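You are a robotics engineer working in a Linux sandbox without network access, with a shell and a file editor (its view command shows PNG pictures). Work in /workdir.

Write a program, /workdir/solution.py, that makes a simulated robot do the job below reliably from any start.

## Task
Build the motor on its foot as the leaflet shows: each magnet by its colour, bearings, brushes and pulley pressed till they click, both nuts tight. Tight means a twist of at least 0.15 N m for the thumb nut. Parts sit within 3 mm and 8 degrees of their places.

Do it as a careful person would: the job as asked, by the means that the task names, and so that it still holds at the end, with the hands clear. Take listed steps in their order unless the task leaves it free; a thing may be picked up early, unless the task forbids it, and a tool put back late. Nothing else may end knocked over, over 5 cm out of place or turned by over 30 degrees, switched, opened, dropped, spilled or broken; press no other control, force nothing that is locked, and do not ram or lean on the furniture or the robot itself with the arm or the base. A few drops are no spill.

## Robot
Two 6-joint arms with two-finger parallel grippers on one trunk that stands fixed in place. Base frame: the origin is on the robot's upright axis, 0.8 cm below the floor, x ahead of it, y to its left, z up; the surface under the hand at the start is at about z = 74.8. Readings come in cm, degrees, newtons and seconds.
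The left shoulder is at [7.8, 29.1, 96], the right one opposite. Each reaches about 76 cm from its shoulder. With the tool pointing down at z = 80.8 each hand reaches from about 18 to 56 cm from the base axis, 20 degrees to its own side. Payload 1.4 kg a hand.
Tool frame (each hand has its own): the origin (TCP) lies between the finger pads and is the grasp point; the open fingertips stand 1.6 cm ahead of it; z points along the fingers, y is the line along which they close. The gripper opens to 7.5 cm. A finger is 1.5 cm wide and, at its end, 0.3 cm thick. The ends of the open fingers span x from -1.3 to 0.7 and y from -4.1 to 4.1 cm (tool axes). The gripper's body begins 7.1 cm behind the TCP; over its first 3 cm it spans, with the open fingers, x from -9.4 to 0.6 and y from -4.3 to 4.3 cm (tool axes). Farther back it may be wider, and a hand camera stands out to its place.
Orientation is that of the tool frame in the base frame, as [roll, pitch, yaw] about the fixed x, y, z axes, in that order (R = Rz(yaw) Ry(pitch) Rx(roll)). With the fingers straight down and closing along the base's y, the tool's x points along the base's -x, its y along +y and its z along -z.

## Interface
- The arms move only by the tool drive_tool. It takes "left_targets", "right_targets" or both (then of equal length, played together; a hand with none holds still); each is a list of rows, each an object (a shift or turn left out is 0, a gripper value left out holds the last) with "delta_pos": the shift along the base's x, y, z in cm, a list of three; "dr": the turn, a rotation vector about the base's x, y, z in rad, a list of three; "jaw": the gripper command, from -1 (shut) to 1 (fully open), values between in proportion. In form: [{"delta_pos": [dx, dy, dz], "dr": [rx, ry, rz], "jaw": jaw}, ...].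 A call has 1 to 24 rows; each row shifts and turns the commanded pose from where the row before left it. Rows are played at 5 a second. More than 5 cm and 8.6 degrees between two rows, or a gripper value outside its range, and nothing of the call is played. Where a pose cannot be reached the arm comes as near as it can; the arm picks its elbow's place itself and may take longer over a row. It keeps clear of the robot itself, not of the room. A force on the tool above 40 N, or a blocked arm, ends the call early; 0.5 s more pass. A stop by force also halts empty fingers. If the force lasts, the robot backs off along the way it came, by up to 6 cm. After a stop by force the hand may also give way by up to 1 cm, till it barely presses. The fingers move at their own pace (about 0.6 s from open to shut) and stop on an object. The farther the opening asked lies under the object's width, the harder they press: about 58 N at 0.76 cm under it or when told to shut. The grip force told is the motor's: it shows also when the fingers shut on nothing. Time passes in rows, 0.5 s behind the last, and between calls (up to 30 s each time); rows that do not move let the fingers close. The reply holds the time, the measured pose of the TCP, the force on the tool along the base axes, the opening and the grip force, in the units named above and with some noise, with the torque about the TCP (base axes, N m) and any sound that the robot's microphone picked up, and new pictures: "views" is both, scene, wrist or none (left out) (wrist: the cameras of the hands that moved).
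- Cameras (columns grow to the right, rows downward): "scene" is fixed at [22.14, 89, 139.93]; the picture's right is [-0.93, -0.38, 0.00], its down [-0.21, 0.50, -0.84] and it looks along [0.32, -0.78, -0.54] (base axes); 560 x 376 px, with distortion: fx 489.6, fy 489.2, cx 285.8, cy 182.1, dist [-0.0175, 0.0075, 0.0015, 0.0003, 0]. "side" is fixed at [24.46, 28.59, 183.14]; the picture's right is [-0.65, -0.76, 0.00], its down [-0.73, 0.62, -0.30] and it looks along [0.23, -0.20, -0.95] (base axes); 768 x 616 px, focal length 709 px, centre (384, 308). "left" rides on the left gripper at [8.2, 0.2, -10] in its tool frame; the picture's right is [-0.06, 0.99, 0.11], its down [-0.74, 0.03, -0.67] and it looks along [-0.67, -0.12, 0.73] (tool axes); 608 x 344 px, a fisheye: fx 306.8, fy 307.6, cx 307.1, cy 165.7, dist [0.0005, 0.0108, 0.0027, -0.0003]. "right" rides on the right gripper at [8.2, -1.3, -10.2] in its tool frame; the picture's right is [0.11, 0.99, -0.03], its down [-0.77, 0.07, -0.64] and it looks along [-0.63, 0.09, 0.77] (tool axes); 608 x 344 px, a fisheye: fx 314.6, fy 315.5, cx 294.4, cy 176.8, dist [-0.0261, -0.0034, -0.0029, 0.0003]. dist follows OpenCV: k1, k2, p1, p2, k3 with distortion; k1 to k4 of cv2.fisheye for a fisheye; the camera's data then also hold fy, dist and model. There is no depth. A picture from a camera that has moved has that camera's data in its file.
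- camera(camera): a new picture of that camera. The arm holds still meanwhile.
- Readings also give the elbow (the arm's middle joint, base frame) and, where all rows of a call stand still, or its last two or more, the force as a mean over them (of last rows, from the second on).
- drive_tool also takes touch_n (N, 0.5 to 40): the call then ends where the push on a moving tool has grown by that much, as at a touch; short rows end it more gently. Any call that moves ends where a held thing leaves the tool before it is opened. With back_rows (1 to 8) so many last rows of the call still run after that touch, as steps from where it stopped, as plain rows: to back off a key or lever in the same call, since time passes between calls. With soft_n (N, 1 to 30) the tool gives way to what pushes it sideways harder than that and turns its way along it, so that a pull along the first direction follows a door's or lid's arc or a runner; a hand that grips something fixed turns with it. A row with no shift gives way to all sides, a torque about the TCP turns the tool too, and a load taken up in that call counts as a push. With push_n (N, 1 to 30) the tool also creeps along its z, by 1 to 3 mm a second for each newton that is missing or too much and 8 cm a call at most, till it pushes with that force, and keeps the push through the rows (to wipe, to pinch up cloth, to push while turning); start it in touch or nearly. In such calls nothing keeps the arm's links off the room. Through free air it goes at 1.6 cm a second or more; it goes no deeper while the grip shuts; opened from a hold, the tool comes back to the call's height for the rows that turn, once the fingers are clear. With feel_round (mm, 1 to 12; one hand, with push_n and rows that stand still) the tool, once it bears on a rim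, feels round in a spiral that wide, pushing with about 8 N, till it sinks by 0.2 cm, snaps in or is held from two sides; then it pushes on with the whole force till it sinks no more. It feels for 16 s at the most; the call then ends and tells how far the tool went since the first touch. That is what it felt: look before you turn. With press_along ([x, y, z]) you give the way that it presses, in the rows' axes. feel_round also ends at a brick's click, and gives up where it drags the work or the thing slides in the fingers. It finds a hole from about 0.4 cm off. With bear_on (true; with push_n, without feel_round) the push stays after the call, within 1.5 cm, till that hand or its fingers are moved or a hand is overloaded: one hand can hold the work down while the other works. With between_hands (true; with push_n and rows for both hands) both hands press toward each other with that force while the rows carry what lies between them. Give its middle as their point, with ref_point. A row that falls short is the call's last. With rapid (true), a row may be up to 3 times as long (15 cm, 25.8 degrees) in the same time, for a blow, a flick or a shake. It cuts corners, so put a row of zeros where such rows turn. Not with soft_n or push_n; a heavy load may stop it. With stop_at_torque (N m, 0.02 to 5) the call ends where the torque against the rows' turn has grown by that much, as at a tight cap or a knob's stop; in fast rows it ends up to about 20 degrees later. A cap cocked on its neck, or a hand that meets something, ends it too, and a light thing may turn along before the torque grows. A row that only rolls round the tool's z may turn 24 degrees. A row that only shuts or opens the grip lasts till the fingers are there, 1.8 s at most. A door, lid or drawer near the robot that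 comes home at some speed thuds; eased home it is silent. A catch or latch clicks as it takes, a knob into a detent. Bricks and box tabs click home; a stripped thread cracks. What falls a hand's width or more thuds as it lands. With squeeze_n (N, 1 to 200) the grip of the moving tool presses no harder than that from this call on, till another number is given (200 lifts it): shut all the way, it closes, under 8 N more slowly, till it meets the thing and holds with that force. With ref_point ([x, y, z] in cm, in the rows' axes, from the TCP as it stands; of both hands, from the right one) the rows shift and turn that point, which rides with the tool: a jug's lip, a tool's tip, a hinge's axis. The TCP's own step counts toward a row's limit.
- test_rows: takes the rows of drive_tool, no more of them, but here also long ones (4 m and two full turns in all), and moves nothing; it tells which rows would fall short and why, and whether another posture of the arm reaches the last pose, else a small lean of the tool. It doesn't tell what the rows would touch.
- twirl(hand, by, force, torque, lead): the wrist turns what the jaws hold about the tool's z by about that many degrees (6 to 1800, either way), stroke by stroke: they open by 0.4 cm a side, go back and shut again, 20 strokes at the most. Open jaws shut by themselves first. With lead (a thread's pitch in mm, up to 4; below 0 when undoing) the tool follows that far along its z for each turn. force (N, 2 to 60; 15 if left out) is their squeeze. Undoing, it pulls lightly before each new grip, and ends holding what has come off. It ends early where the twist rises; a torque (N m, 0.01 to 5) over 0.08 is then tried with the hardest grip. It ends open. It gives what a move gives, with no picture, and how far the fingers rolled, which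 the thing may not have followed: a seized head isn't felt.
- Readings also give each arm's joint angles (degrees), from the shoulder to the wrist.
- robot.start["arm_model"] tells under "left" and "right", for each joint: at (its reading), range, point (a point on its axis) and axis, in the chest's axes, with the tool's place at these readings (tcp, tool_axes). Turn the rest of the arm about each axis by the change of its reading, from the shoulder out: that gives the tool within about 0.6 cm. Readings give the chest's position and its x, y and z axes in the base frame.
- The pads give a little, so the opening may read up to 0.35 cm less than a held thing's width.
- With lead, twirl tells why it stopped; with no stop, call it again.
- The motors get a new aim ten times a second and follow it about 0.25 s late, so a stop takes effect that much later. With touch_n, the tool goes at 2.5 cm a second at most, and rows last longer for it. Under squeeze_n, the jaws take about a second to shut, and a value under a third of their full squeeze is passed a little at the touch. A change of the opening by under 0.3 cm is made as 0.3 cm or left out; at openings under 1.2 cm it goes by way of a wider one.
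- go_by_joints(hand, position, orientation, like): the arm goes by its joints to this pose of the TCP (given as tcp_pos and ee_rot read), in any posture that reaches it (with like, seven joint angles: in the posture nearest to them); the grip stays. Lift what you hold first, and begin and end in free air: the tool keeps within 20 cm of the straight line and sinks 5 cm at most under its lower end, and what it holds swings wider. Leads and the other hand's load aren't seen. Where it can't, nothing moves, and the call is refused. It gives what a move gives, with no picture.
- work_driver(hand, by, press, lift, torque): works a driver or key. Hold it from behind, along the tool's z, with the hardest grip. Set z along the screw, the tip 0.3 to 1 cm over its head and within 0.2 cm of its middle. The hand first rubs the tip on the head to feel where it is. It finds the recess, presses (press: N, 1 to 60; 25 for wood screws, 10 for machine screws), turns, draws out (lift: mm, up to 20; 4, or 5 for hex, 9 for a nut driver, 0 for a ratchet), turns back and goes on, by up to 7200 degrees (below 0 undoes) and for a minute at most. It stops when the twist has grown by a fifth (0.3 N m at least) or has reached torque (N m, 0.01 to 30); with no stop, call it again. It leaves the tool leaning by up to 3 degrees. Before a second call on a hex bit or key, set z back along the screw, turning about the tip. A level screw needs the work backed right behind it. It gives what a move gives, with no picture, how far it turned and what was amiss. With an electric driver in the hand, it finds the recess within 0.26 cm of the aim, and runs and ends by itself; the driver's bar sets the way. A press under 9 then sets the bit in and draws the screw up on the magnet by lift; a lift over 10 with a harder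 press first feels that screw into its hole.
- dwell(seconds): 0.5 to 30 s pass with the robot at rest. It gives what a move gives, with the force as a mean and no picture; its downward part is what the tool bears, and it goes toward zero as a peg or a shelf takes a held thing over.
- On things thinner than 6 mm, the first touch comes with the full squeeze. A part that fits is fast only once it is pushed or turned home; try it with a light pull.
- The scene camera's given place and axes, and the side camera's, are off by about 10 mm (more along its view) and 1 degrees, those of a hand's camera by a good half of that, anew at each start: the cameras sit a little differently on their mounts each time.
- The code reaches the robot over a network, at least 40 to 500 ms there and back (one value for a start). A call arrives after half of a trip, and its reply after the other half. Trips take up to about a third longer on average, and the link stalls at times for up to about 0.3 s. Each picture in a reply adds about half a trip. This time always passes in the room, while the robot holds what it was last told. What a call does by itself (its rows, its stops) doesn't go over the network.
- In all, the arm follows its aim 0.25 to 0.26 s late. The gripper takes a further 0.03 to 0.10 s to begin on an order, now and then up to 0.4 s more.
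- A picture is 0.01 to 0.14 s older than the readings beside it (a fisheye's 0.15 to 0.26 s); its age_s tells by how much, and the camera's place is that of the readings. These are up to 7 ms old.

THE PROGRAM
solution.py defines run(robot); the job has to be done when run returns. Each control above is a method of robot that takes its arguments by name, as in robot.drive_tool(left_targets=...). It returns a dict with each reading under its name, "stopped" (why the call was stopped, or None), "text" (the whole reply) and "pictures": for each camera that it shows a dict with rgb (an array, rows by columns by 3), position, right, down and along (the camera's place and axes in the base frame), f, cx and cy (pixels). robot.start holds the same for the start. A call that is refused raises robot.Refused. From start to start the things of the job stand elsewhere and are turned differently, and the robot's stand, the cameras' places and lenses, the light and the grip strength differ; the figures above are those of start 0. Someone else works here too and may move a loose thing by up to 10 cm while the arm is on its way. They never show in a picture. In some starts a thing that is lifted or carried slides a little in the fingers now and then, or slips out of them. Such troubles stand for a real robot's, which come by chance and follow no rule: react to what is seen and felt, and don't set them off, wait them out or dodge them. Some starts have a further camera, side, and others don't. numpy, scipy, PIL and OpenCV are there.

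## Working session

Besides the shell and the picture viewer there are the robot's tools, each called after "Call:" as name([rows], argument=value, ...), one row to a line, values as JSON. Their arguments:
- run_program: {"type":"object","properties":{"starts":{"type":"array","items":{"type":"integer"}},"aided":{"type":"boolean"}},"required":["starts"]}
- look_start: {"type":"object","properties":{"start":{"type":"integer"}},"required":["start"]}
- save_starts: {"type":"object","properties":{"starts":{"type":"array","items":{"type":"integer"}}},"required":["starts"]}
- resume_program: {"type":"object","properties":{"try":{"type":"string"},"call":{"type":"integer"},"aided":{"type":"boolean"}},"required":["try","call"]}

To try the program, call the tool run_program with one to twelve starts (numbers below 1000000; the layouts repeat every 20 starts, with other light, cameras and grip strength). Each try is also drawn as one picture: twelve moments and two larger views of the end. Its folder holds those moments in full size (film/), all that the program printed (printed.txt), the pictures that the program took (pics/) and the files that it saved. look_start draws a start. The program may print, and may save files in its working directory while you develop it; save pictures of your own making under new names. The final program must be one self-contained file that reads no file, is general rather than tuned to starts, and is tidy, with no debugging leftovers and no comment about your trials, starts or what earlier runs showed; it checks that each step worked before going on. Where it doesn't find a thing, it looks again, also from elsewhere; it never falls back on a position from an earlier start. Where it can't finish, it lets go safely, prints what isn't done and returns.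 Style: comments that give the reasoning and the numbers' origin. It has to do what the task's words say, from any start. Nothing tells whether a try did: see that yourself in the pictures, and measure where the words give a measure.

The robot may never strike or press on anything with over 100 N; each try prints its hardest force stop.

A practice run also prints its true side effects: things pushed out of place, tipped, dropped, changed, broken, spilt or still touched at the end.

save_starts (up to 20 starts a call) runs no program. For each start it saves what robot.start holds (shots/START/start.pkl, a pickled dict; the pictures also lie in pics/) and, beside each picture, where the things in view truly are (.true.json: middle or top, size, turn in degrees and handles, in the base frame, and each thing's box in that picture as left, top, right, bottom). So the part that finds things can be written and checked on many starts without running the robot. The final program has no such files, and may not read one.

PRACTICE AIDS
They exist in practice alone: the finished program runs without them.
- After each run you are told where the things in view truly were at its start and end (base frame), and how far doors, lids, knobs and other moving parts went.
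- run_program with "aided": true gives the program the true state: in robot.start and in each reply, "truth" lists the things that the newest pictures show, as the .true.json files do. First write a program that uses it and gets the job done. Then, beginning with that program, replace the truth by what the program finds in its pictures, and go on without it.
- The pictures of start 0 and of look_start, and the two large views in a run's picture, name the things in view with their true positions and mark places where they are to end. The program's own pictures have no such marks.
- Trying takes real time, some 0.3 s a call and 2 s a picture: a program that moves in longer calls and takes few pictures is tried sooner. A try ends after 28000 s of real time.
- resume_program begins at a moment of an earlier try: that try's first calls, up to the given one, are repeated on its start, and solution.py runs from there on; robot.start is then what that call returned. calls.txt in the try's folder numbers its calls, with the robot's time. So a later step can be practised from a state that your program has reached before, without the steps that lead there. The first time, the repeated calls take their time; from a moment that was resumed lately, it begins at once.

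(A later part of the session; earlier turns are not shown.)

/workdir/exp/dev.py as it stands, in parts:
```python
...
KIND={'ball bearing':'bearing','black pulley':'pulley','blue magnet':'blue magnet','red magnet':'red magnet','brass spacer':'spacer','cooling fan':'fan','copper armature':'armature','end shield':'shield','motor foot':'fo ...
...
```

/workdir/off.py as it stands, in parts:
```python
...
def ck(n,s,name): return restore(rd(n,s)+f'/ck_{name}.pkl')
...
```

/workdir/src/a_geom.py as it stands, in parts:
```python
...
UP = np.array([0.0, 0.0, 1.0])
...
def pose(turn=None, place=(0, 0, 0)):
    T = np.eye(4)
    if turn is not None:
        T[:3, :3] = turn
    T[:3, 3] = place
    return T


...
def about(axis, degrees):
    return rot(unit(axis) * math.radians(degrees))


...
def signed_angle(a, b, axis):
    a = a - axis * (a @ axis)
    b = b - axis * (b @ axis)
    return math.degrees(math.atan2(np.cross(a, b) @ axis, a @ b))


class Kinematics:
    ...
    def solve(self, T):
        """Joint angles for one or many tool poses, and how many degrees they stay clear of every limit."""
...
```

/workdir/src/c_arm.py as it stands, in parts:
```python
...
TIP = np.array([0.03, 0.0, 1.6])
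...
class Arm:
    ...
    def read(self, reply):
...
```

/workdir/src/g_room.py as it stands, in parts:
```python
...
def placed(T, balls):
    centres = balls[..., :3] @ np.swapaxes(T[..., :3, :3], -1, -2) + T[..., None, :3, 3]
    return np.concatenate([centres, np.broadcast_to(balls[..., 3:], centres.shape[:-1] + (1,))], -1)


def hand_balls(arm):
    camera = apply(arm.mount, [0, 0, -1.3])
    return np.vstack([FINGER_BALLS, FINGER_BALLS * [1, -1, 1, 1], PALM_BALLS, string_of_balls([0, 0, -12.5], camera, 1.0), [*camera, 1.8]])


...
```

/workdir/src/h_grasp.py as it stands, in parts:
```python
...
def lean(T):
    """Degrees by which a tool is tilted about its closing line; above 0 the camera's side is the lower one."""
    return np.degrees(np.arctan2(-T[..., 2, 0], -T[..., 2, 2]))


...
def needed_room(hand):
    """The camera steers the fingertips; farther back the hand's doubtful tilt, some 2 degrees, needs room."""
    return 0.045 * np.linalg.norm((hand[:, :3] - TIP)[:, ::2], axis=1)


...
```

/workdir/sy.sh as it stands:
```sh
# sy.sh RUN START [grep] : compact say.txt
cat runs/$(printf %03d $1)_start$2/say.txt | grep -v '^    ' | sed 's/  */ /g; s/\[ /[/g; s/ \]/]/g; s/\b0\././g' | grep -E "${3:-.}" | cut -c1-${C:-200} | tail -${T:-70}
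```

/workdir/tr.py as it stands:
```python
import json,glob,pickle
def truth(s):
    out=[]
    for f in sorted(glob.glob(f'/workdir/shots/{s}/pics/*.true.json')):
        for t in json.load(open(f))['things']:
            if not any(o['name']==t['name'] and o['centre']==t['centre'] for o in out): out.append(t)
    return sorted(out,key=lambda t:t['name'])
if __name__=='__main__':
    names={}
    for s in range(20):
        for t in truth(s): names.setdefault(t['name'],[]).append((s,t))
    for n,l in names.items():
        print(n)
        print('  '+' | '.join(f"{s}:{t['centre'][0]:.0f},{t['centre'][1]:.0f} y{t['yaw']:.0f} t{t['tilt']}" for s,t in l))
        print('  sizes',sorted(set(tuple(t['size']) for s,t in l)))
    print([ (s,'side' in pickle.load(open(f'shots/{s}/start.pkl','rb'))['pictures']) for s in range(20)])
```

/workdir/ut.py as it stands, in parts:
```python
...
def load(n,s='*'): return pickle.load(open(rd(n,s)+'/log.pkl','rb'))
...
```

Call:
run_program(starts=[1,2,3,4,5,6,8,9,10,11,13,14], aided=true)

```text
start 1: the program ran to its end; ended at 97 s after 44 calls; force stops 0; side effects: none; picture: runs/021_start1/film.png
truly, at the start (base frame, cm): motor foot middle [54.9, -9.0, 78.1], turned -102.0 degrees; copper armature middle [38.0, -29.0, 78.8], turned -38.0 degrees; brass spacer middle [35.5, -38.9, 73.7], turned -147.0 degrees; steel motor can middle [43.1, -5.1, 76.4], turned -51.0 degrees; end shield middle [64.3, 6.6, 73.9], turned -54.0 degrees; cooling fan middle [59.6, 25.0, 74.3], turned -93.0 degrees; ball bearing middle [37.8, -13.1, 73.7], turned -141.0 degrees; red magnet middle [63.9, -9.7, 74.0], turned -59.0 degrees; blue magnet middle [42.0, -41.0, 74.0], turned -70.0 degrees; ball bearing middle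 [49.4, -32.6, 73.7], turned 49.0 degrees; yellow carbon brush middle [61.3, -23.8, 74.3], turned -130.0 degrees; yellow carbon brush middle [59.7, -32.8, 75.5], turned 80.0 degrees; thumb nut middle [34.3, -35.0, 73.9], turned 80.0 degrees; thumb nut middle [39.2, 4.9, 73.9], turned 130.0 degrees; black pulley middle [50.8, 9.6, 74.0], turned -120.0 degrees; parts block middle [60.6, -27.9, 74.5], turned -100.0 degrees
truly, at the end (base frame, cm): motor foot middle [54.9, -9.0, 78.1], turned -102.0 degrees; copper armature middle [38.0, -29.0, 78.8], turned -38.0 degrees; brass spacer middle [35.5, -38.9, 73.7], turned -147.0 degrees; steel motor can middle [43.1, -5.1, 76.4], turned -51.0 degrees; end shield middle [64.3, 6.6, 73.9], turned -54.0 degrees; cooling fan middle [59.6, 25.0, 74.3], turned -93.0 degrees; ball bearing middle [37.8, -13.1, 73.7], turned -141.0 degrees; red magnet middle [63.9, -9.7, 74.0], turned -59.0 degrees; blue magnet middle [42.0, -41.0, 74.0], turned -70.0 degrees; ball bearing middle [49.4, -32.6, 73.7], turned 49.0 degrees; yellow carbon brush middle [61.3, -23.8, 74.3], turned -130.0 degrees; yellow carbon brush middle [59.7, -32.8, 75.5], turned 80.0 degrees; thumb nut middle [34.3, -35.0, 73.9], turned 80.0 degrees; thumb nut middle [39.2, 4.9, 73.9], turned 130.0 degrees; black pulley middle [50.8, 9.6, 74.0], turned -120.0 degrees; parts block middle [60.6, -27.9, 74.5], turned -100.0 degrees

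start 2: the program ran to its end; ended at 104 s after 44 calls; force stops 0; side effects: none; picture: runs/021_start2/film.png
truly, at the start (base frame, cm): motor foot middle [53.7, -6.0, 79.5], turned -179.0 degrees; copper armature middle [40.4, -13.0, 80.2], turned 43.0 degrees; brass spacer middle [61.8, 38.8, 75.1], turned -130.0 degrees; steel motor can middle [50.1, 29.9, 77.8], turned -7.0 degrees; end shield middle [37.4, 12.6, 75.4], turned -119.0 degrees; cooling fan middle [57.0, -36.5, 75.7], turned 17.0 degrees; ball bearing middle [44.5, -20.9, 75.1], turned -28.0 degrees; red magnet middle [54.4, 5.4, 76.9], turned -69.0 degrees; blue magnet middle [45.7, 18.8, 75.5], turned -139.0 degrees; ball bearing middle [30.7, -30.2, 75.1], turned 3.0 degrees; yellow carbon brush middle [61.1, -23.5, 77.0], turned 129.0 degrees; yellow carbon brush middle [63.8, -26.7, 77.0], turned -44.0 degrees; thumb nut middle [42.1, -4.2, 75.4], turned -98.0 degrees; thumb nut middle [62.6, -39.7, 75.4], turned 180.0 degrees; black pulley middle [43.8, 34.2, 75.4], turned 142.0 degrees; scrap tray middle [50.7, 63.9, 76.0], turned -83.0 degrees
truly, at the end (base frame, cm): motor foot middle [53.7, -6.0, 79.5], turned -179.0 degrees; copper armature middle [40.4, -13.0, 80.2], turned 43.0 degrees; brass spacer middle [61.8, 38.8, 75.1], turned -130.0 degrees; steel motor can middle [50.1, 29.9, 77.8], turned -7.0 degrees; end shield middle [37.4, 12.6, 75.4], turned -119.0 degrees; cooling fan middle [57.0, -36.5, 75.7], turned 17.0 degrees; ball bearing middle [44.5, -20.9, 75.1], turned -28.0 degrees; red magnet middle [54.4, 5.4, 76.9], turned -69.0 degrees; blue magnet middle [45.7, 18.8, 75.5], turned -139.0 degrees; ball bearing middle [30.7, -30.2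, 75.1], turned 3.0 degrees; yellow carbon brush middle [61.1, -23.5, 77.0], turned 129.0 degrees; yellow carbon brush middle [63.8, -26.7, 77.0], turned -44.0 degrees; thumb nut middle [42.1, -4.2, 75.4], turned -98.0 degrees; thumb nut middle [62.6, -39.7, 75.4], turned 180.0 degrees; black pulley middle [43.8, 34.2, 75.4], turned 142.0 degrees; scrap tray middle [50.7, 63.9, 76.0], turned -83.0 degrees

start 3: the program ran to its end; ended at 105 s after 44 calls; force stops 0; side effects: none; picture: runs/021_start3/film.png
truly, at the start (base frame, cm): motor foot middle [55.5, 13.9, 78.1], turned 25.0 degrees; copper armature middle [33.5, 7.1, 78.8], turned -161.0 degrees; brass spacer middle [29.7, -10.0, 73.7], turned -18.0 degrees; steel motor can middle [54.4, 27.1, 76.4], turned 11.0 degrees; end shield middle [59.4, 39.5, 74.0], turned 115.0 degrees; cooling fan middle [28.9, 21.4, 74.3], turned 28.0 degrees; ball bearing middle [48.3, 1.3, 73.7], turned -177.0 degrees; red magnet middle [39.5, 54.6, 74.1], turned -147.0 degrees; blue magnet middle [47.9, 35.1, 74.1], turned 89.0 degrees; ball bearing middle [39.1, 1.2, 73.7], turned 139.0 degrees; yellow carbon brush middle [43.6, 5.7, 73.7], turned 41.0 degrees; yellow carbon brush middle [70.6, -3.0, 75.6], turned 109.0 degrees; thumb nut middle [41.9, 29.1, 74.0], turned 87.0 degrees; thumb nut middle [57.6, -5.5, 74.0], turned -80.0 degrees; black pulley middle [40.5, 35.3, 74.0], turned -28.0 degrees
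truly, at the end (base frame, cm): motor foot middle [55.5, 13.9, 78.1], turned 25.0 degrees; copper armature middle [33.5, 7.1, 78.8], turned -161.0 degrees; brass spacer middle [29.7, -10.0, 73.7], turned -18.0 degrees; steel motor can middle [54.4, 27.1, 76.4], turned 11.0 degrees; end shield middle [59.4, 39.5, 74.0], turned 115.0 degrees; cooling fan middle [28.9, 21.4, 74.3], turned 28.0 degrees; ball bearing middle [48.3, 1.3, 73.7], turned -177.0 degrees; red magnet middle [39.5, 54.6, 74.1], turned -147.0 degrees; blue magnet middle [47.9, 35.1, 74.1], turned 89.0 degrees; ball bearing middle [39.1, 1.2, 73.7], turned 139.0 degrees; yellow carbon brush middle [43.6, 5.7, 73.7], turned 41.0 degrees; yellow carbon brush middle [70.6, -3.0, 75.6], turned 109.0 degrees; thumb nut middle [41.9, 29.1, 74.0], turned 87.0 degrees; thumb nut middle [57.6, -5.5, 74.0], turned -80.0 degrees; black pulley middle [40.5, 35.3, 74.0], turned -28.0 degrees

start 4: the program ran to its end; ended at 100 s after 44 calls; force stops 0; side effects: none; picture: runs/021_start4/film.png
truly, at the start (base frame, cm): motor foot middle [52.2, 15.8, 79.1], turned -85.0 degrees; copper armature middle [49.4, 3.0, 79.8], turned -55.0 degrees; brass spacer middle [32.4, -14.0, 74.6], turned 146.0 degrees; steel motor can middle [57.6, 38.4, 77.4], turned 117.0 degrees; end shield middle [61.7, 27.4, 74.9], turned -114.0 degrees; cooling fan middle [36.4, 39.9, 75.2], turned -42.0 degrees; ball bearing middle [35.0, 0.8, 74.6], turned -107.0 degrees; red magnet middle [47.5, -15.5, 75.0], turned 43.0 degrees; blue magnet middle [43.3, 33.3, 75.0], turned 100.0 degrees; ball bearing middle [47.9, -9.5, 74.6], turned -115.0 degrees; yellow carbon brush middle [62.6, 10.8,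 74.6], turned 75.0 degrees; yellow carbon brush middle [60.7, -11.9, 76.5], turned 106.0 degrees; thumb nut middle [34.8, -6.2, 74.9], turned 67.0 degrees; thumb nut middle [45.4, 50.8, 74.9], turned 44.0 degrees; black pulley middle [38.9, 13.4, 74.9], turned 160.0 degrees; parts block middle [59.0, -7.0, 75.4], turned -71.0 degrees
truly, at the end (base frame, cm): motor foot middle [52.2, 15.8, 79.1], turned -85.0 degrees; copper armature middle [49.4, 3.0, 79.8], turned -55.0 degrees; brass spacer middle [32.4, -14.0, 74.6], turned 146.0 degrees; steel motor can middle [57.6, 38.4, 77.4], turned 117.0 degrees; end shield middle [61.7, 27.4, 74.9], turned -114.0 degrees; cooling fan middle [36.4, 39.9, 75.2], turned -42.0 degrees; ball bearing middle [35.0, 0.8, 74.6], turned -107.0 degrees; red magnet middle [47.5, -15.5, 75.0], turned 43.0 degrees; blue magnet middle [43.3, 33.3, 75.0], turned 100.0 degrees; ball bearing middle [47.9, -9.5, 74.6], turned -115.0 degrees; yellow carbon brush middle [62.6, 10.8, 74.6], turned 75.0 degrees; yellow carbon brush middle [60.7, -11.9, 76.5], turned 106.0 degrees; thumb nut middle [34.8, -6.2, 74.9], turned 67.0 degrees; thumb nut middle [45.4, 50.8, 74.9], turned 44.0 degrees; black pulley middle [38.9, 13.4, 74.9], turned 160.0 degrees

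start 5: the program ran to its end; ended at 98 s after 44 calls; force stops 0; side effects: none; picture: runs/021_start5/film.png
truly, at the start (base frame, cm): motor foot middle [57.8, -8.1, 78.2], turned -93.0 degrees; copper armature middle [64.2, 2.3, 78.8], turned 172.0 degrees; brass spacer middle [45.9, -7.4, 74.1], turned -150.0 degrees; steel motor can middle [51.2, 18.9, 76.6], turned 160.0 degrees; end shield middle [36.5, 10.0, 74.3], turned -24.0 degrees; cooling fan middle [40.2, -4.7, 74.7], turned 163.0 degrees; ball bearing middle [47.5, -11.7, 74.1], turned -97.0 degrees; red magnet middle [69.1, 11.3, 74.4], turned -85.0 degrees; blue magnet middle [58.3, 38.4, 74.4], turned 65.0 degrees; ball bearing middle [50.1, -17.8, 74.1], turned 143.0 degrees; yellow carbon brush middle [65.0, -20.7, 74.1], turned -56.0 degrees; yellow carbon brush middle [68.7, -26.3, 74.1], turned 73.0 degrees; thumb nut middle [52.6, 29.2, 74.3], turned -46.0 degrees; thumb nut middle [51.9, -39.8, 74.3], turned -62.0 degrees; black pulley middle [54.8, -35.2, 74.4], turned -80.0 degrees; parts block middle [53.8, -23.3, 74.9], turned -138.0 degrees
truly, at the end (base frame, cm): motor foot middle [57.8, -8.1, 78.2], turned -93.0 degrees; copper armature middle [64.2, 2.3, 78.8], turned 172.0 degrees; brass spacer middle [45.9, -7.4, 74.1], turned -150.0 degrees; steel motor can middle [51.2, 18.9, 76.6], turned 160.0 degrees; end shield middle [36.5, 10.0, 74.3], turned -24.0 degrees; cooling fan middle [40.2, -4.7, 74.7], turned 163.0 degrees; ball bearing middle [47.5, -11.7, 74.1], turned -97.0 degrees; red magnet middle [69.1, 11.3, 74.4], turned -85.0 degrees; blue magnet middle [58.3, 38.4, 74.4], turned 65.0 degrees; ball bearing middle [50.1, -17.8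, 74.1], turned 143.0 degrees; yellow carbon brush middle [65.0, -20.7, 74.1], turned -56.0 degrees; yellow carbon brush middle [68.7, -26.3, 74.1], turned 73.0 degrees; thumb nut middle [52.6, 29.2, 74.3], turned -46.0 degrees; thumb nut middle [51.9, -39.8, 74.3], turned -62.0 degrees; black pulley middle [54.8, -35.2, 74.4], turned -80.0 degrees; parts block middle [53.8, -23.3, 74.9], turned -138.0 degrees

start 6: the program ran to its end; ended at 108 s after 44 calls; force stops 0; side effects: none; picture: runs/021_start6/film.png
truly, at the start (base frame, cm): motor foot middle [50.8, 13.2, 78.0], turned -122.0 degrees; copper armature middle [66.9, 5.4, 78.7], turned 155.0 degrees; brass spacer middle [54.2, 29.8, 73.5], turned 173.0 degrees; steel motor can middle [65.0, 15.2, 76.3], turned 98.0 degrees; end shield middle [54.3, 45.3, 73.8], turned -133.0 degrees; cooling fan middle [33.8, 35.7, 74.1], turned -73.0 degrees; ball bearing middle [38.7, 4.2, 73.5], turned 58.0 degrees; red magnet middle [45.4, 27.5, 73.9], turned -107.0 degrees; blue magnet middle [60.1, 31.2, 73.9], turned -129.0 degrees; ball bearing middle [27.1, -0.2, 73.5], turned 63.0 degrees; yellow carbon brush middle [65.6, -11.3, 73.5], turned -22.0 degrees; yellow carbon brush middle [63.6, -19.4, 73.5], turned 126.0 degrees; thumb nut middle [54.0, -25.1, 73.8], turned 58.0 degrees; thumb nut middle [57.4, -30.2, 73.8], turned -13.0 degrees; black pulley middle [29.8, 45.0, 73.9], turned 160.0 degrees; parts block middle [58.2, -7.5, 74.4], turned 84.0 degrees
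truly, at the end (base frame, cm): motor foot middle [50.8, 13.2, 78.0], turned -122.0 degrees; copper armature middle [66.9, 5.4, 78.7], turned 155.0 degrees; brass spacer middle [54.2, 29.8, 73.5], turned 173.0 degrees; steel motor can middle [65.0, 15.2, 76.3], turned 98.0 degrees; end shield middle [54.3, 45.3, 73.8], turned -133.0 degrees; cooling fan middle [33.8, 35.7, 74.1], turned -73.0 degrees; ball bearing middle [38.7, 4.2, 73.5], turned 58.0 degrees; red magnet middle [45.4, 27.5, 73.9], turned -107.0 degrees; blue magnet middle [60.1, 31.2, 73.9], turned -129.0 degrees; ball bearing middle [27.1, -0.2, 73.5], turned 63.0 degrees; yellow carbon brush middle [65.6, -11.3, 73.5], turned -22.0 degrees; yellow carbon brush middle [63.6, -19.4, 73.5], turned 126.0 degrees; thumb nut middle [54.0, -25.1, 73.8], turned 58.0 degrees; thumb nut middle [57.4, -30.2, 73.8], turned -13.0 degrees; black pulley middle [29.8, 45.0, 73.9], turned 160.0 degrees

start 8: the program ran to its end; ended at 110 s after 44 calls; force stops 0; side effects: none; picture: runs/021_start8/film.png
truly, at the start (base frame, cm): motor foot middle [56.9, -5.8, 79.5], turned -126.0 degrees; copper armature middle [45.3, -15.1, 80.2], turned 80.0 degrees; brass spacer middle [53.3, 8.7, 75.1], turned -103.0 degrees; steel motor can middle [40.8, 31.7, 77.8], turned -108.0 degrees; end shield middle [45.1, 14.8, 75.3], turned -83.0 degrees; cooling fan middle [52.3, -40.3, 75.7], turned -138.0 degrees; ball bearing middle [52.0, -20.2, 75.1], turned -180.0 degrees; red magnet middle [60.8, 36.4, 75.4], turned 126.0 degrees; blue magnet middle [59.3, 24.5, 75.4], turned 37.0 degrees; ball bearing middle [32.3, -14.7, 75.1], turned -75.0 degrees; yellow carbon brush middle [55.0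, -33.0, 75.1], turned -138.0 degrees; yellow carbon brush middle [66.9, -34.8, 75.1], turned 140.0 degrees; thumb nut middle [50.5, -27.1, 75.3], turned 113.0 degrees; thumb nut middle [64.2, 7.5, 75.3], turned 138.0 degrees; black pulley middle [40.9, 3.9, 75.4], turned 54.0 degrees
truly, at the end (base frame, cm): motor foot middle [56.9, -5.8, 79.5], turned -126.0 degrees; copper armature middle [45.3, -15.1, 80.2], turned 80.0 degrees; brass spacer middle [53.3, 8.7, 75.1], turned -103.0 degrees; steel motor can middle [40.8, 31.7, 77.8], turned -108.0 degrees; end shield middle [45.1, 14.8, 75.3], turned -83.0 degrees; cooling fan middle [52.3, -40.3, 75.7], turned -138.0 degrees; ball bearing middle [52.0, -20.2, 75.1], turned -180.0 degrees; red magnet middle [60.8, 36.4, 75.4], turned 126.0 degrees; blue magnet middle [59.3, 24.5, 75.4], turned 37.0 degrees; ball bearing middle [32.3, -14.7, 75.1], turned -75.0 degrees; yellow carbon brush middle [55.0, -33.0, 75.1], turned -138.0 degrees; yellow carbon brush middle [66.9, -34.8, 75.1], turned 140.0 degrees; thumb nut middle [50.5, -27.1, 75.3], turned 113.0 degrees; thumb nut middle [64.2, 7.5, 75.3], turned 138.0 degrees; black pulley middle [40.9, 3.9, 75.4], turned 54.0 degrees; parts block middle [63.3, -22.9, 75.9], turned -86.0 degrees

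start 9: the program ran to its end; ended at 98 s after 44 calls; force stops 0; side effects: none; picture: runs/021_start9/film.png
truly, at the start (base frame, cm): motor foot middle [57.9, -2.9, 79.4], turned -100.0 degrees; copper armature middle [37.4, -7.2, 80.0], turned 141.0 degrees; brass spacer middle [49.2, -2.0, 75.3], turned 154.0 degrees; steel motor can middle [62.2, 23.7, 77.8], turned -85.0 degrees; end shield middle [57.8, 11.6, 75.5], turned 100.0 degrees; cooling fan middle [30.7, 15.3, 75.9], turned -74.0 degrees; ball bearing middle [47.9, -16.7, 75.3], turned 92.0 degrees; red magnet middle [47.0, 6.8, 75.6], turned -148.0 degrees; blue magnet middle [67.0, 6.5, 75.6], turned 111.0 degrees; ball bearing middle [42.4, -23.0, 75.3], turned 51.0 degrees; yellow carbon brush middle [57.4, -23.0, 75.3], turned -110.0 degrees; yellow carbon brush middle [70.5, -19.1, 75.3], turned -34.0 degrees; thumb nut middle [46.5, -32.6, 75.5], turned 143.0 degrees; thumb nut middle [51.2, -31.3, 75.5], turned 46.0 degrees; black pulley middle [50.6, 19.4, 75.6], turned -134.0 degrees; parts block middle [64.0, -20.5, 76.1], turned -86.0 degrees
truly, at the end (base frame, cm): motor foot middle [57.9, -2.9, 79.4], turned -100.0 degrees; copper armature middle [37.4, -7.2, 80.0], turned 141.0 degrees; brass spacer middle [49.2, -2.0, 75.3], turned 154.0 degrees; steel motor can middle [62.2, 23.7, 77.8], turned -85.0 degrees; end shield middle [57.8, 11.6, 75.5], turned 100.0 degrees; cooling fan middle [30.7, 15.3, 75.9], turned -74.0 degrees; ball bearing middle [47.9, -16.7, 75.3], turned 92.0 degrees; red magnet middle [47.0, 6.8, 75.6], turned -148.0 degrees; blue magnet middle [67.0, 6.5, 75.6], turned 111.0 degrees; ball bearing middle [42.4, -23.0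, 75.3], turned 51.0 degrees; yellow carbon brush middle [57.4, -23.0, 75.3], turned -110.0 degrees; yellow carbon brush middle [70.5, -19.1, 75.3], turned -34.0 degrees; thumb nut middle [46.5, -32.6, 75.5], turned 143.0 degrees; thumb nut middle [51.2, -31.3, 75.5], turned 46.0 degrees; black pulley middle [50.6, 19.4, 75.6], turned -134.0 degrees; parts block middle [64.0, -20.5, 76.1], turned -86.0 degrees

start 10: the program ran to its end; ended at 101 s after 44 calls; force stops 0; side effects: none; picture: runs/021_start10/film.png
truly, at the start (base frame, cm): motor foot middle [50.3, 16.5, 78.8], turned -154.0 degrees; copper armature middle [42.0, -7.0, 79.5], turned 178.0 degrees; brass spacer middle [64.0, 24.6, 74.4], turned -23.0 degrees; steel motor can middle [52.1, 40.1, 77.1], turned 51.0 degrees; end shield middle [31.4, 38.2, 74.6], turned 120.0 degrees; cooling fan middle [32.7, 25.8, 75.0], turned 23.0 degrees; ball bearing middle [37.9, 11.4, 74.4], turned 112.0 degrees; red magnet middle [43.4, 63.9, 74.7], turned -34.0 degrees; blue magnet middle [53.0, 32.6, 74.7], turned 81.0 degrees; ball bearing middle [55.2, 6.5, 74.4], turned -177.0 degrees; yellow carbon brush middle [68.6, 19.4, 74.4], turned -63.0 degrees; yellow carbon brush middle [68.1, 9.9, 74.4], turned -68.0 degrees; thumb nut middle [48.0, -0.5, 74.6], turned -148.0 degrees; thumb nut middle [59.2, -11.3, 74.6], turned 105.0 degrees; black pulley middle [61.5, 57.6, 74.7], turned 4.0 degrees
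truly, at the end (base frame, cm): motor foot middle [50.3, 16.5, 78.8], turned -154.0 degrees; copper armature middle [42.0, -7.0, 79.5], turned 178.0 degrees; brass spacer middle [64.0, 24.6, 74.4], turned -23.0 degrees; steel motor can middle [52.1, 40.1, 77.1], turned 51.0 degrees; end shield middle [31.4, 38.2, 74.6], turned 120.0 degrees; cooling fan middle [32.7, 25.8, 75.0], turned 23.0 degrees; ball bearing middle [37.9, 11.4, 74.4], turned 112.0 degrees; red magnet middle [43.4, 63.9, 74.7], turned -34.0 degrees; blue magnet middle [53.0, 32.6, 74.7], turned 81.0 degrees; ball bearing middle [55.2, 6.5, 74.4], turned -177.0 degrees; yellow carbon brush middle [68.6, 19.4, 74.4], turned -63.0 degrees; yellow carbon brush middle [68.1, 9.9, 74.4], turned -68.0 degrees; thumb nut middle [48.0, -0.5, 74.6], turned -148.0 degrees; thumb nut middle [59.2, -11.3, 74.6], turned 105.0 degrees; black pulley middle [61.5, 57.6, 74.7], turned 4.0 degrees

start 11: the program ran to its end; ended at 111 s after 44 calls; force stops 0; side effects: none; picture: runs/021_start11/film.png
truly, at the start (base frame, cm): motor foot middle [49.1, 15.6, 78.2], turned -1.0 degrees; copper armature middle [35.1, -1.8, 78.9], turned -85.0 degrees; brass spacer middle [42.6, 3.3, 73.7], turned 43.0 degrees; steel motor can middle [51.4, 37.3, 76.5], turned -136.0 degrees; end shield middle [45.3, 55.7, 73.9], turned 138.0 degrees; cooling fan middle [35.7, -8.3, 74.3], turned -71.0 degrees; ball bearing middle [48.8, -10.8, 73.7], turned -155.0 degrees; red magnet middle [35.6, 17.7, 74.0], turned -124.0 degrees; blue magnet middle [41.6, 30.2, 74.0], turned 42.0 degrees; ball bearing middle [45.7, -19.9, 73.7], turned -93.0 degrees; yellow carbon brush middle [65.1, 3.1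, 73.7], turned 70.0 degrees; yellow carbon brush middle [55.5, -9.9, 73.7], turned -12.0 degrees; thumb nut middle [32.5, 35.1, 73.9], turned 135.0 degrees; thumb nut middle [41.7, -22.2, 73.9], turned -179.0 degrees; black pulley middle [29.2, 24.2, 74.0], turned -80.0 degrees
truly, at the end (base frame, cm): motor foot middle [49.1, 15.6, 78.2], turned -1.0 degrees; copper armature middle [35.1, -1.8, 78.9], turned -85.0 degrees; brass spacer middle [42.6, 3.3, 73.7], turned 43.0 degrees; steel motor can middle [51.4, 37.3, 76.5], turned -136.0 degrees; end shield middle [45.3, 55.7, 73.9], turned 138.0 degrees; cooling fan middle [35.7, -8.3, 74.3], turned -71.0 degrees; ball bearing middle [48.8, -10.8, 73.7], turned -155.0 degrees; red magnet middle [35.6, 17.7, 74.0], turned -124.0 degrees; blue magnet middle [41.6, 30.2, 74.0], turned 42.0 degrees; ball bearing middle [45.7, -19.9, 73.7], turned -93.0 degrees; yellow carbon brush middle [65.1, 3.1, 73.7], turned 70.0 degrees; yellow carbon brush middle [55.5, -9.9, 73.7], turned -12.0 degrees; thumb nut middle [32.5, 35.1, 73.9], turned 135.0 degrees; thumb nut middle [41.7, -22.2, 73.9], turned -179.0 degrees; black pulley middle [29.2, 24.2, 74.0], turned -80.0 degrees

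start 13: the program ran to its end; ended at 112 s after 44 calls; force stops 0; side effects: none; picture: runs/021_start13/film.png
truly, at the start (base frame, cm): motor foot middle [58.5, 15.3, 79.4], turned -10.0 degrees; copper armature middle [51.4, -25.7, 80.1], turned -125.0 degrees; brass spacer middle [37.5, -6.4, 75.2], turned 127.0 degrees; steel motor can middle [39.1, 37.3, 77.8], turned -111.0 degrees; end shield middle [49.7, 37.1, 75.5], turned -66.0 degrees; cooling fan middle [34.7, 49.7, 75.8], turned -88.0 degrees; ball bearing middle [40.1, 13.1, 75.2], turned -13.0 degrees; red magnet middle [60.8, 30.2, 75.6], turned -31.0 degrees; blue magnet middle [39.0, 56.8, 75.6], turned 9.0 degrees; ball bearing middle [42.9, -11.0, 75.2], turned 59.0 degrees; yellow carbon brush middle [63.7, 3.1, 75.8], turned 172.0 degrees; yellow carbon brush middle [68.1, -10.0, 75.2], turned -28.0 degrees; thumb nut middle [50.7, -6.1, 75.5], turned -105.0 degrees; thumb nut middle [61.8, -18.1, 75.5], turned -91.0 degrees; black pulley middle [41.3, 26.5, 75.5], turned -95.0 degrees
truly, at the end (base frame, cm): motor foot middle [58.5, 15.3, 79.4], turned -10.0 degrees; copper armature middle [51.4, -25.7, 80.1], turned -125.0 degrees; brass spacer middle [37.5, -6.4, 75.2], turned 127.0 degrees; steel motor can middle [39.1, 37.3, 77.8], turned -111.0 degrees; end shield middle [49.7, 37.1, 75.5], turned -66.0 degrees; cooling fan middle [34.7, 49.7, 75.8], turned -88.0 degrees; ball bearing middle [40.1, 13.1, 75.2], turned -13.0 degrees; red magnet middle [60.8, 30.2, 75.6], turned -31.0 degrees; blue magnet middle [39.0, 56.8, 75.6], turned 9.0 degrees; ball bearing middle [42.9, -11.0, 75.2], turned 59.0 degrees; yellow carbon brush middle [63.7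, 3.1, 75.8], turned 172.0 degrees; yellow carbon brush middle [68.1, -10.0, 75.2], turned -28.0 degrees; thumb nut middle [50.7, -6.1, 75.5], turned -105.0 degrees; thumb nut middle [61.8, -18.1, 75.5], turned -91.0 degrees; black pulley middle [41.3, 26.5, 75.5], turned -95.0 degrees

start 14: the program ran to its end; ended at 98 s after 44 calls; force stops 0; side effects: none; picture: runs/021_start14/film.png
truly, at the start (base frame, cm): motor foot middle [57.8, 1.3, 79.6], turned -43.0 degrees; copper armature middle [29.1, -2.3, 80.3], turned -129.0 degrees; brass spacer middle [63.5, -8.0, 75.0], turned -136.0 degrees; steel motor can middle [62.5, 40.3, 77.8], turned 32.0 degrees; end shield middle [32.9, 12.1, 75.2], turned 106.0 degrees; cooling fan middle [59.9, 15.6, 75.6], turned 109.0 degrees; ball bearing middle [37.5, -2.5, 75.0], turned -152.0 degrees; red magnet middle [49.3, 20.1, 75.3], turned -32.0 degrees; blue magnet middle [58.3, 24.5, 75.3], turned 162.0 degrees; ball bearing middle [51.2, -25.0, 75.0], turned 7.0 degrees; yellow carbon brush middle [60.8, -11.8, 75.0], turned 75.0 degrees; yellow carbon brush middle [51.9, -9.5, 75.6], turned -119.0 degrees; thumb nut middle [42.8, 30.6, 75.2], turned -119.0 degrees; thumb nut middle [39.4, -7.2, 75.2], turned 129.0 degrees; black pulley middle [40.8, -20.8, 75.3], turned -24.0 degrees; parts block middle [51.3, -13.3, 75.8], turned -96.0 degrees
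truly, at the end (base frame, cm): motor foot middle [57.8, 1.3, 79.6], turned -43.0 degrees; copper armature middle [29.1, -2.3, 80.3], turned -129.0 degrees; brass spacer middle [63.5, -8.0, 75.0], turned -136.0 degrees; steel motor can middle [62.5, 40.3, 77.8], turned 32.0 degrees; end shield middle [32.9, 12.1, 75.2], turned 106.0 degrees; cooling fan middle [59.9, 15.6, 75.6], turned 109.0 degrees; ball bearing middle [37.5, -2.5, 75.0], turned -152.0 degrees; red magnet middle [49.3, 20.1, 75.3], turned -32.0 degrees; blue magnet middle [58.3, 24.5, 75.3], turned 162.0 degrees; ball bearing middle [51.2, -25.0, 75.0], turned 7.0 degrees; yellow carbon brush middle [60.8, -11.8, 75.0], turned 75.0 degrees; yellow carbon brush middle [51.9, -9.5, 75.6], turned -119.0 degrees; thumb nut middle [42.8, 30.6, 75.2], turned -119.0 degrees; thumb nut middle [39.4, -7.2, 75.2], turned 129.0 degrees; black pulley middle [40.8, -20.8, 75.3], turned -24.0 degrees; parts block middle [51.3, -13.3, 75.8], turned -96.0 degrees
```

```bash
cd /workdir && T=32 C=170 sh sy.sh 20 12 '^#(8[0-9][0-9]|900) ' ; python3 - <<'E'
import pickle,numpy as np
L=pickle.load(open('/workdir/runs/020_start12/log.pkl','rb'))
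for n in('drive_tool','camera'):
    w=[o['wall'] for m,k,o in L if m==n];print(n,len(w),sum(w))
print([ (round(sum(o['wall'] for m,k,o in L[i:i+100] if m=='drive_tool'))) for i in range(1,800,100)])
E
```

```text
#801 t1375 TEXT ['heard: snap'] ['heard']
#801 t1375 press 20 [-2.9 -3. 16.4] [.04 -.01 -.25]
#805 t1379 CHECK bearing [-.04 -.06 8.62] [1.3 1.12 .01] sup .45 <foot [38.0 1.2] y-117 t0 [73.6 82.5]> <ring [38.0 1.1] y131 t0 [81.7 82.4]>
#805 t1379 CHECKPOINT bearing2
#805 t1379 ===== brush1
#805 t1379 fetch brush hops 1 cost 4.6 .4s
#808 t1389 pick brush right lean 34 open 2.9 [-.02 -.07 -.06 -.03] sup .47
#828 t1414 refit [-.06 .01 -.02] err [.22 .09 .34] [-.06 . .01] width .99 1.09 moved [. -.07 -.04 -.] sup .50
#835 t1432 motor moved [-.06 .06 -.02] sup .39
#838 t1441 weight .1 hold change [.38 -.37 -.06 -.28 .04 .28] sup .56 82 [.49 .69 .6 .18 .16 .17]
#855 t1462 aimed 3 [-. .01 .] h .42 [.39 -.25 -1.63]
#857 t1465 enter (0, 0) at [-.12 -.17 -.84]]>
#859 t1468 sunk to .18676984273722042 <rush [63.0 -8.0] y71 t90 [74.2 75.0]> <rush [36.4 1.9] y61 t1 [80.2 83.0]>
#865 t1478 TEXT ['heard: snap'] ['heard']
#865 t1478 press 20 [-1.3 -1.7 17.4] [-.17 -.03 -.33]
#870 t1484 CHECK brush [.06 -1.95 6.9] [-.28 -.41 -1.13] sup .65 <foot [38.0 1.2] y-117 t0 [73.6 82.5]> <rush [63.0 -8.0] y71 t90 [74.2 75.0]> <rush [36.3 1.9] y61 t0 [80
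#870 t1484 CHECKPOINT brush1
#870 t1484 ===== nut1
#870 t1484 fetch nut hops 1 cost 2.9 .4s
#872 t1492 pick nut left lean -1 open 3.8 [.02 .01 -.01 -.01] sup .52
#881 t1503 refit [-.02 -.02 -.01] err [.18 .07 -.05] [-.03 -.01 -.01] width 1.88 2.00 moved [-. . -. .] sup .58
#882 t1507 stroke .0 -160.0
#889 t1526 motor moved [-.11 -.05 -.01] sup .46
#891 t1533 weight .1 hold change [.08 5.2 .01 .04 . .] sup .60 47 [.62 .73 .69 .27 .13 .39]
#898 t1541 aimed 1 [. -. .] h .44 [-1.8 1.54 .01]
#900 t1544 enter (0, 0) at [-.07 .05 -.48]]>
#900 t1544 CHECKPOINT nut1
#900 t1544 ===== screw
drive_tool 648 1480.7588956356049
camera 151 168.8640365600586
[134, 146, 108, 197, 264, 179, 274, 179]
```

```bash
cd /workdir && cat > /tmp/a.py <<'E'
exec(open('/workdir/off.py').read())
w=ck(20,12,'brush1');arm=w.arms[0];print(w.motor[0].T[:3,3],signed_angle(np.array([1.,0,0]),w.motor[0].T[:3,0],UP),arm.kin.range.T,arm.kin.upper,arm.kin.fore,arm.kin.shoulder,arm.kin.shift)
rng=np.random.default_rng(0)
hand=hand_balls(arm)
for h in (.12,.7,1.8):
  for dy in (0,15,30,45,60,90):
    row=[]
    for mm in (5,1.5):
      best=0
      for ln in range(-45,50,1):
        R=about(UP,dy)@about([0,1,0],ln)@np.diag([-1.,1,-1]);r=np.arange(45,76,.2)
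        T=np.tile(pose(R),(len(r),1,1));T[:,:3,3]=np.c_[7.8+r,29.1+0*r,0*r]+arm.kin.shift*[1,1,0]-R@TIP
        B=placed(T[0],hand);tip=B[hand[:,2]>1.2];T[:,2,3]+=w.table.z+h-(tip[:,2]-tip[:,3]).min();B=placed(T[0],hand)
        if (B[:,2]-B[:,3]-needed_room(hand)*(mm>2)).min()<w.table.z: continue
        m=arm.kin.solve(T)[1]
        if (m>mm).any() and r[m>mm].max()>best: best=r[m>mm].max();bl=lean(T[0])
      row.append('%.1f(%.0f)'%(best,bl))
    print(h,dy,*row,end=' | ')
  print()
E
OMP_NUM_THREADS=1 python3 /tmp/a.py; python3 -c "
import sys;sys.path.insert(0,'/workdir')
from tr import truth
print([t for t in truth(19) if 'nut' in t['name']])"
```

```text
[38.11  1.08 73.52] -117.31500481286855 [[-148.  -88.    2.  -88.    2. -118.]
 [ 173.  118.  175.   88.  178.  118.]] 26.394988160633833 25.23024177450515 [ 2.  0. 96.] [-0.24 -0.21  0.12]
0.12 0 65.6(45) 66.4(45) | 0.12 15 65.2(45) 65.8(45) | 0.12 30 63.6(45) 64.2(45) | 0.12 45 60.8(45) 61.6(45) | 0.12 60 57.2(45) 58.0(45) | 0.12 90 50.6(14) 51.2(18) | 
0.7 0 65.6(45) 66.4(45) | 0.7 15 65.2(45) 65.8(45) | 0.7 30 63.6(45) 64.2(45) | 0.7 45 60.8(45) 61.6(45) | 0.7 60 57.2(45) 58.0(45) | 0.7 90 50.6(12) 51.2(16) | 
1.8 0 65.6(45) 66.4(45) | 1.8 15 65.2(45) 65.8(45) | 1.8 30 63.6(45) 64.2(45) | 1.8 45 60.8(45) 61.6(45) | 1.8 60 57.2(45) 57.8(45) | 1.8 90 50.4(16) 51.2(12) | 
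[{'name': 'thumb nut', 'centre': [46.0, -28.9, 74.2], 'size': [2.2, 2.2, 1.3], 'yaw': -95.0, 'tilt': 0, 'foot_top_z': [73.5, 74.8], 'box': [37, 178, 45, 186]}, {'name': 'thumb nut', 'centre': [74.7, 9.3, 74.2], 'size': [2.2, 2.2, 1.3], 'yaw': 119.0, 'tilt': 0, 'foot_top_z': [73.5, 74.8]}]
```

```bash
cd /workdir && cat > /tmp/a.py <<'E'
exec(open('/workdir/off.py').read())
w=ck(20,12,'brush1');arm=w.arms[0]
hand=hand_balls(arm);R=Rotation.random(150000,random_state=0).as_matrix();R=R[(R[:,0,2]>.4)&(R[:,2,2]<0)&(np.abs(R[:,1,2])<.6)]
for h,nr in ((.4,1),(1.3,1),(1.3,.4)):
    Z=np.einsum('nj,kj->nk',R[:,2],hand[:,:3])-hand[:,3];tip=hand[:,2]>1.2;z0=h-Z[:,tip].min(1)
    ok=(Z+z0[:,None]-nr*needed_room(hand)).min(1)>0;Rk=R[ok];best=np.zeros(len(Rk))
    for r in np.arange(60,76,.25):
        T=np.tile(np.eye(4),(len(Rk),1,1));T[:,:3,:3]=Rk;T[:,:3,3]=np.array([7.8+r,29.1,0])+arm.kin.shift-Rk@TIP;T[:,2,3]=w.table.z+z0[ok]
        best[arm.kin.solve(T)[1]>3]=r
    roll=np.degrees(np.arcsin(np.abs(Rk[:,2,1])))
    for lo in range(0,70,10):
        k=np.flatnonzero((roll>=lo)&(roll<lo+10))
        if len(k): i=k[best[k].argmax()];print('roll%d %.1f tilt %.0f x_z %.2f'%(lo,best[i],np.degrees(np.arccos(-Rk[i,2,2])),Rk[i,2,0]),end=' | ')
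    print()
print(arm.mount[:3,3],hand[-1])
from tr import truth
print([(s,t['name'][-6:],round(min(np.hypot(t['centre'][0]-7.8,abs(t['centre'][1])-29.1),99),1)) for s in range(20) for t in truth(s) if t['name'] in KIND and np.hypot(t['centre'][0]-7.8,abs(t['centre'][1])-29.1)>62.5 and t['centre'][1]<69])
E
OMP_NUM_THREADS=1 python3 /tmp/a.py | sed 's/np.float64//g'
```

```text
roll0 67.2 tilt 48 x_z -0.73 | roll10 68.2 tilt 50 x_z -0.69 | roll20 69.2 tilt 53 x_z -0.65 | roll30 71.0 tilt 58 x_z -0.57 | roll40 72.2 tilt 60 x_z -0.41 | roll50 73.2 tilt 64 x_z -0.27 | roll60 73.5 tilt 67 x_z -0.22 | 
roll0 68.2 tilt 51 x_z -0.77 | roll10 69.2 tilt 54 x_z -0.74 | roll20 70.0 tilt 55 x_z -0.68 | roll30 71.8 tilt 60 x_z -0.59 | roll40 73.0 tilt 64 x_z -0.49 | roll50 73.8 tilt 68 x_z -0.43 | roll60 74.2 tilt 70 x_z -0.11 | 
roll0 69.0 tilt 53 x_z -0.79 | roll10 69.8 tilt 55 x_z -0.76 | roll20 71.0 tilt 58 x_z -0.68 | roll30 71.8 tilt 60 x_z -0.59 | roll40 73.0 tilt 64 x_z -0.49 | roll50 74.0 tilt 70 x_z -0.39 | roll60 74.2 tilt 74 x_z -0.31 | 
[  8.72  -0.23 -10.49] [  9.5   -0.23 -11.53   1.8 ]
[(0, 'ng fan', (63.2)), (0, ' brush', (64.0)), (3, ' brush', (68.0)), (5, 'magnet', (63.8)), (6, 'mature', (63.7)), (9, 'magnet', (63.4)), (9, ' brush', (63.5)), (10, ' brush', (63.3)), (11, ' brush', (62.9)), (13, ' brush', (63.3)), (16, 'shield', (63.5)), (17, ' brush', (63.4)), (19, 'mb nut', (69.8))]
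```

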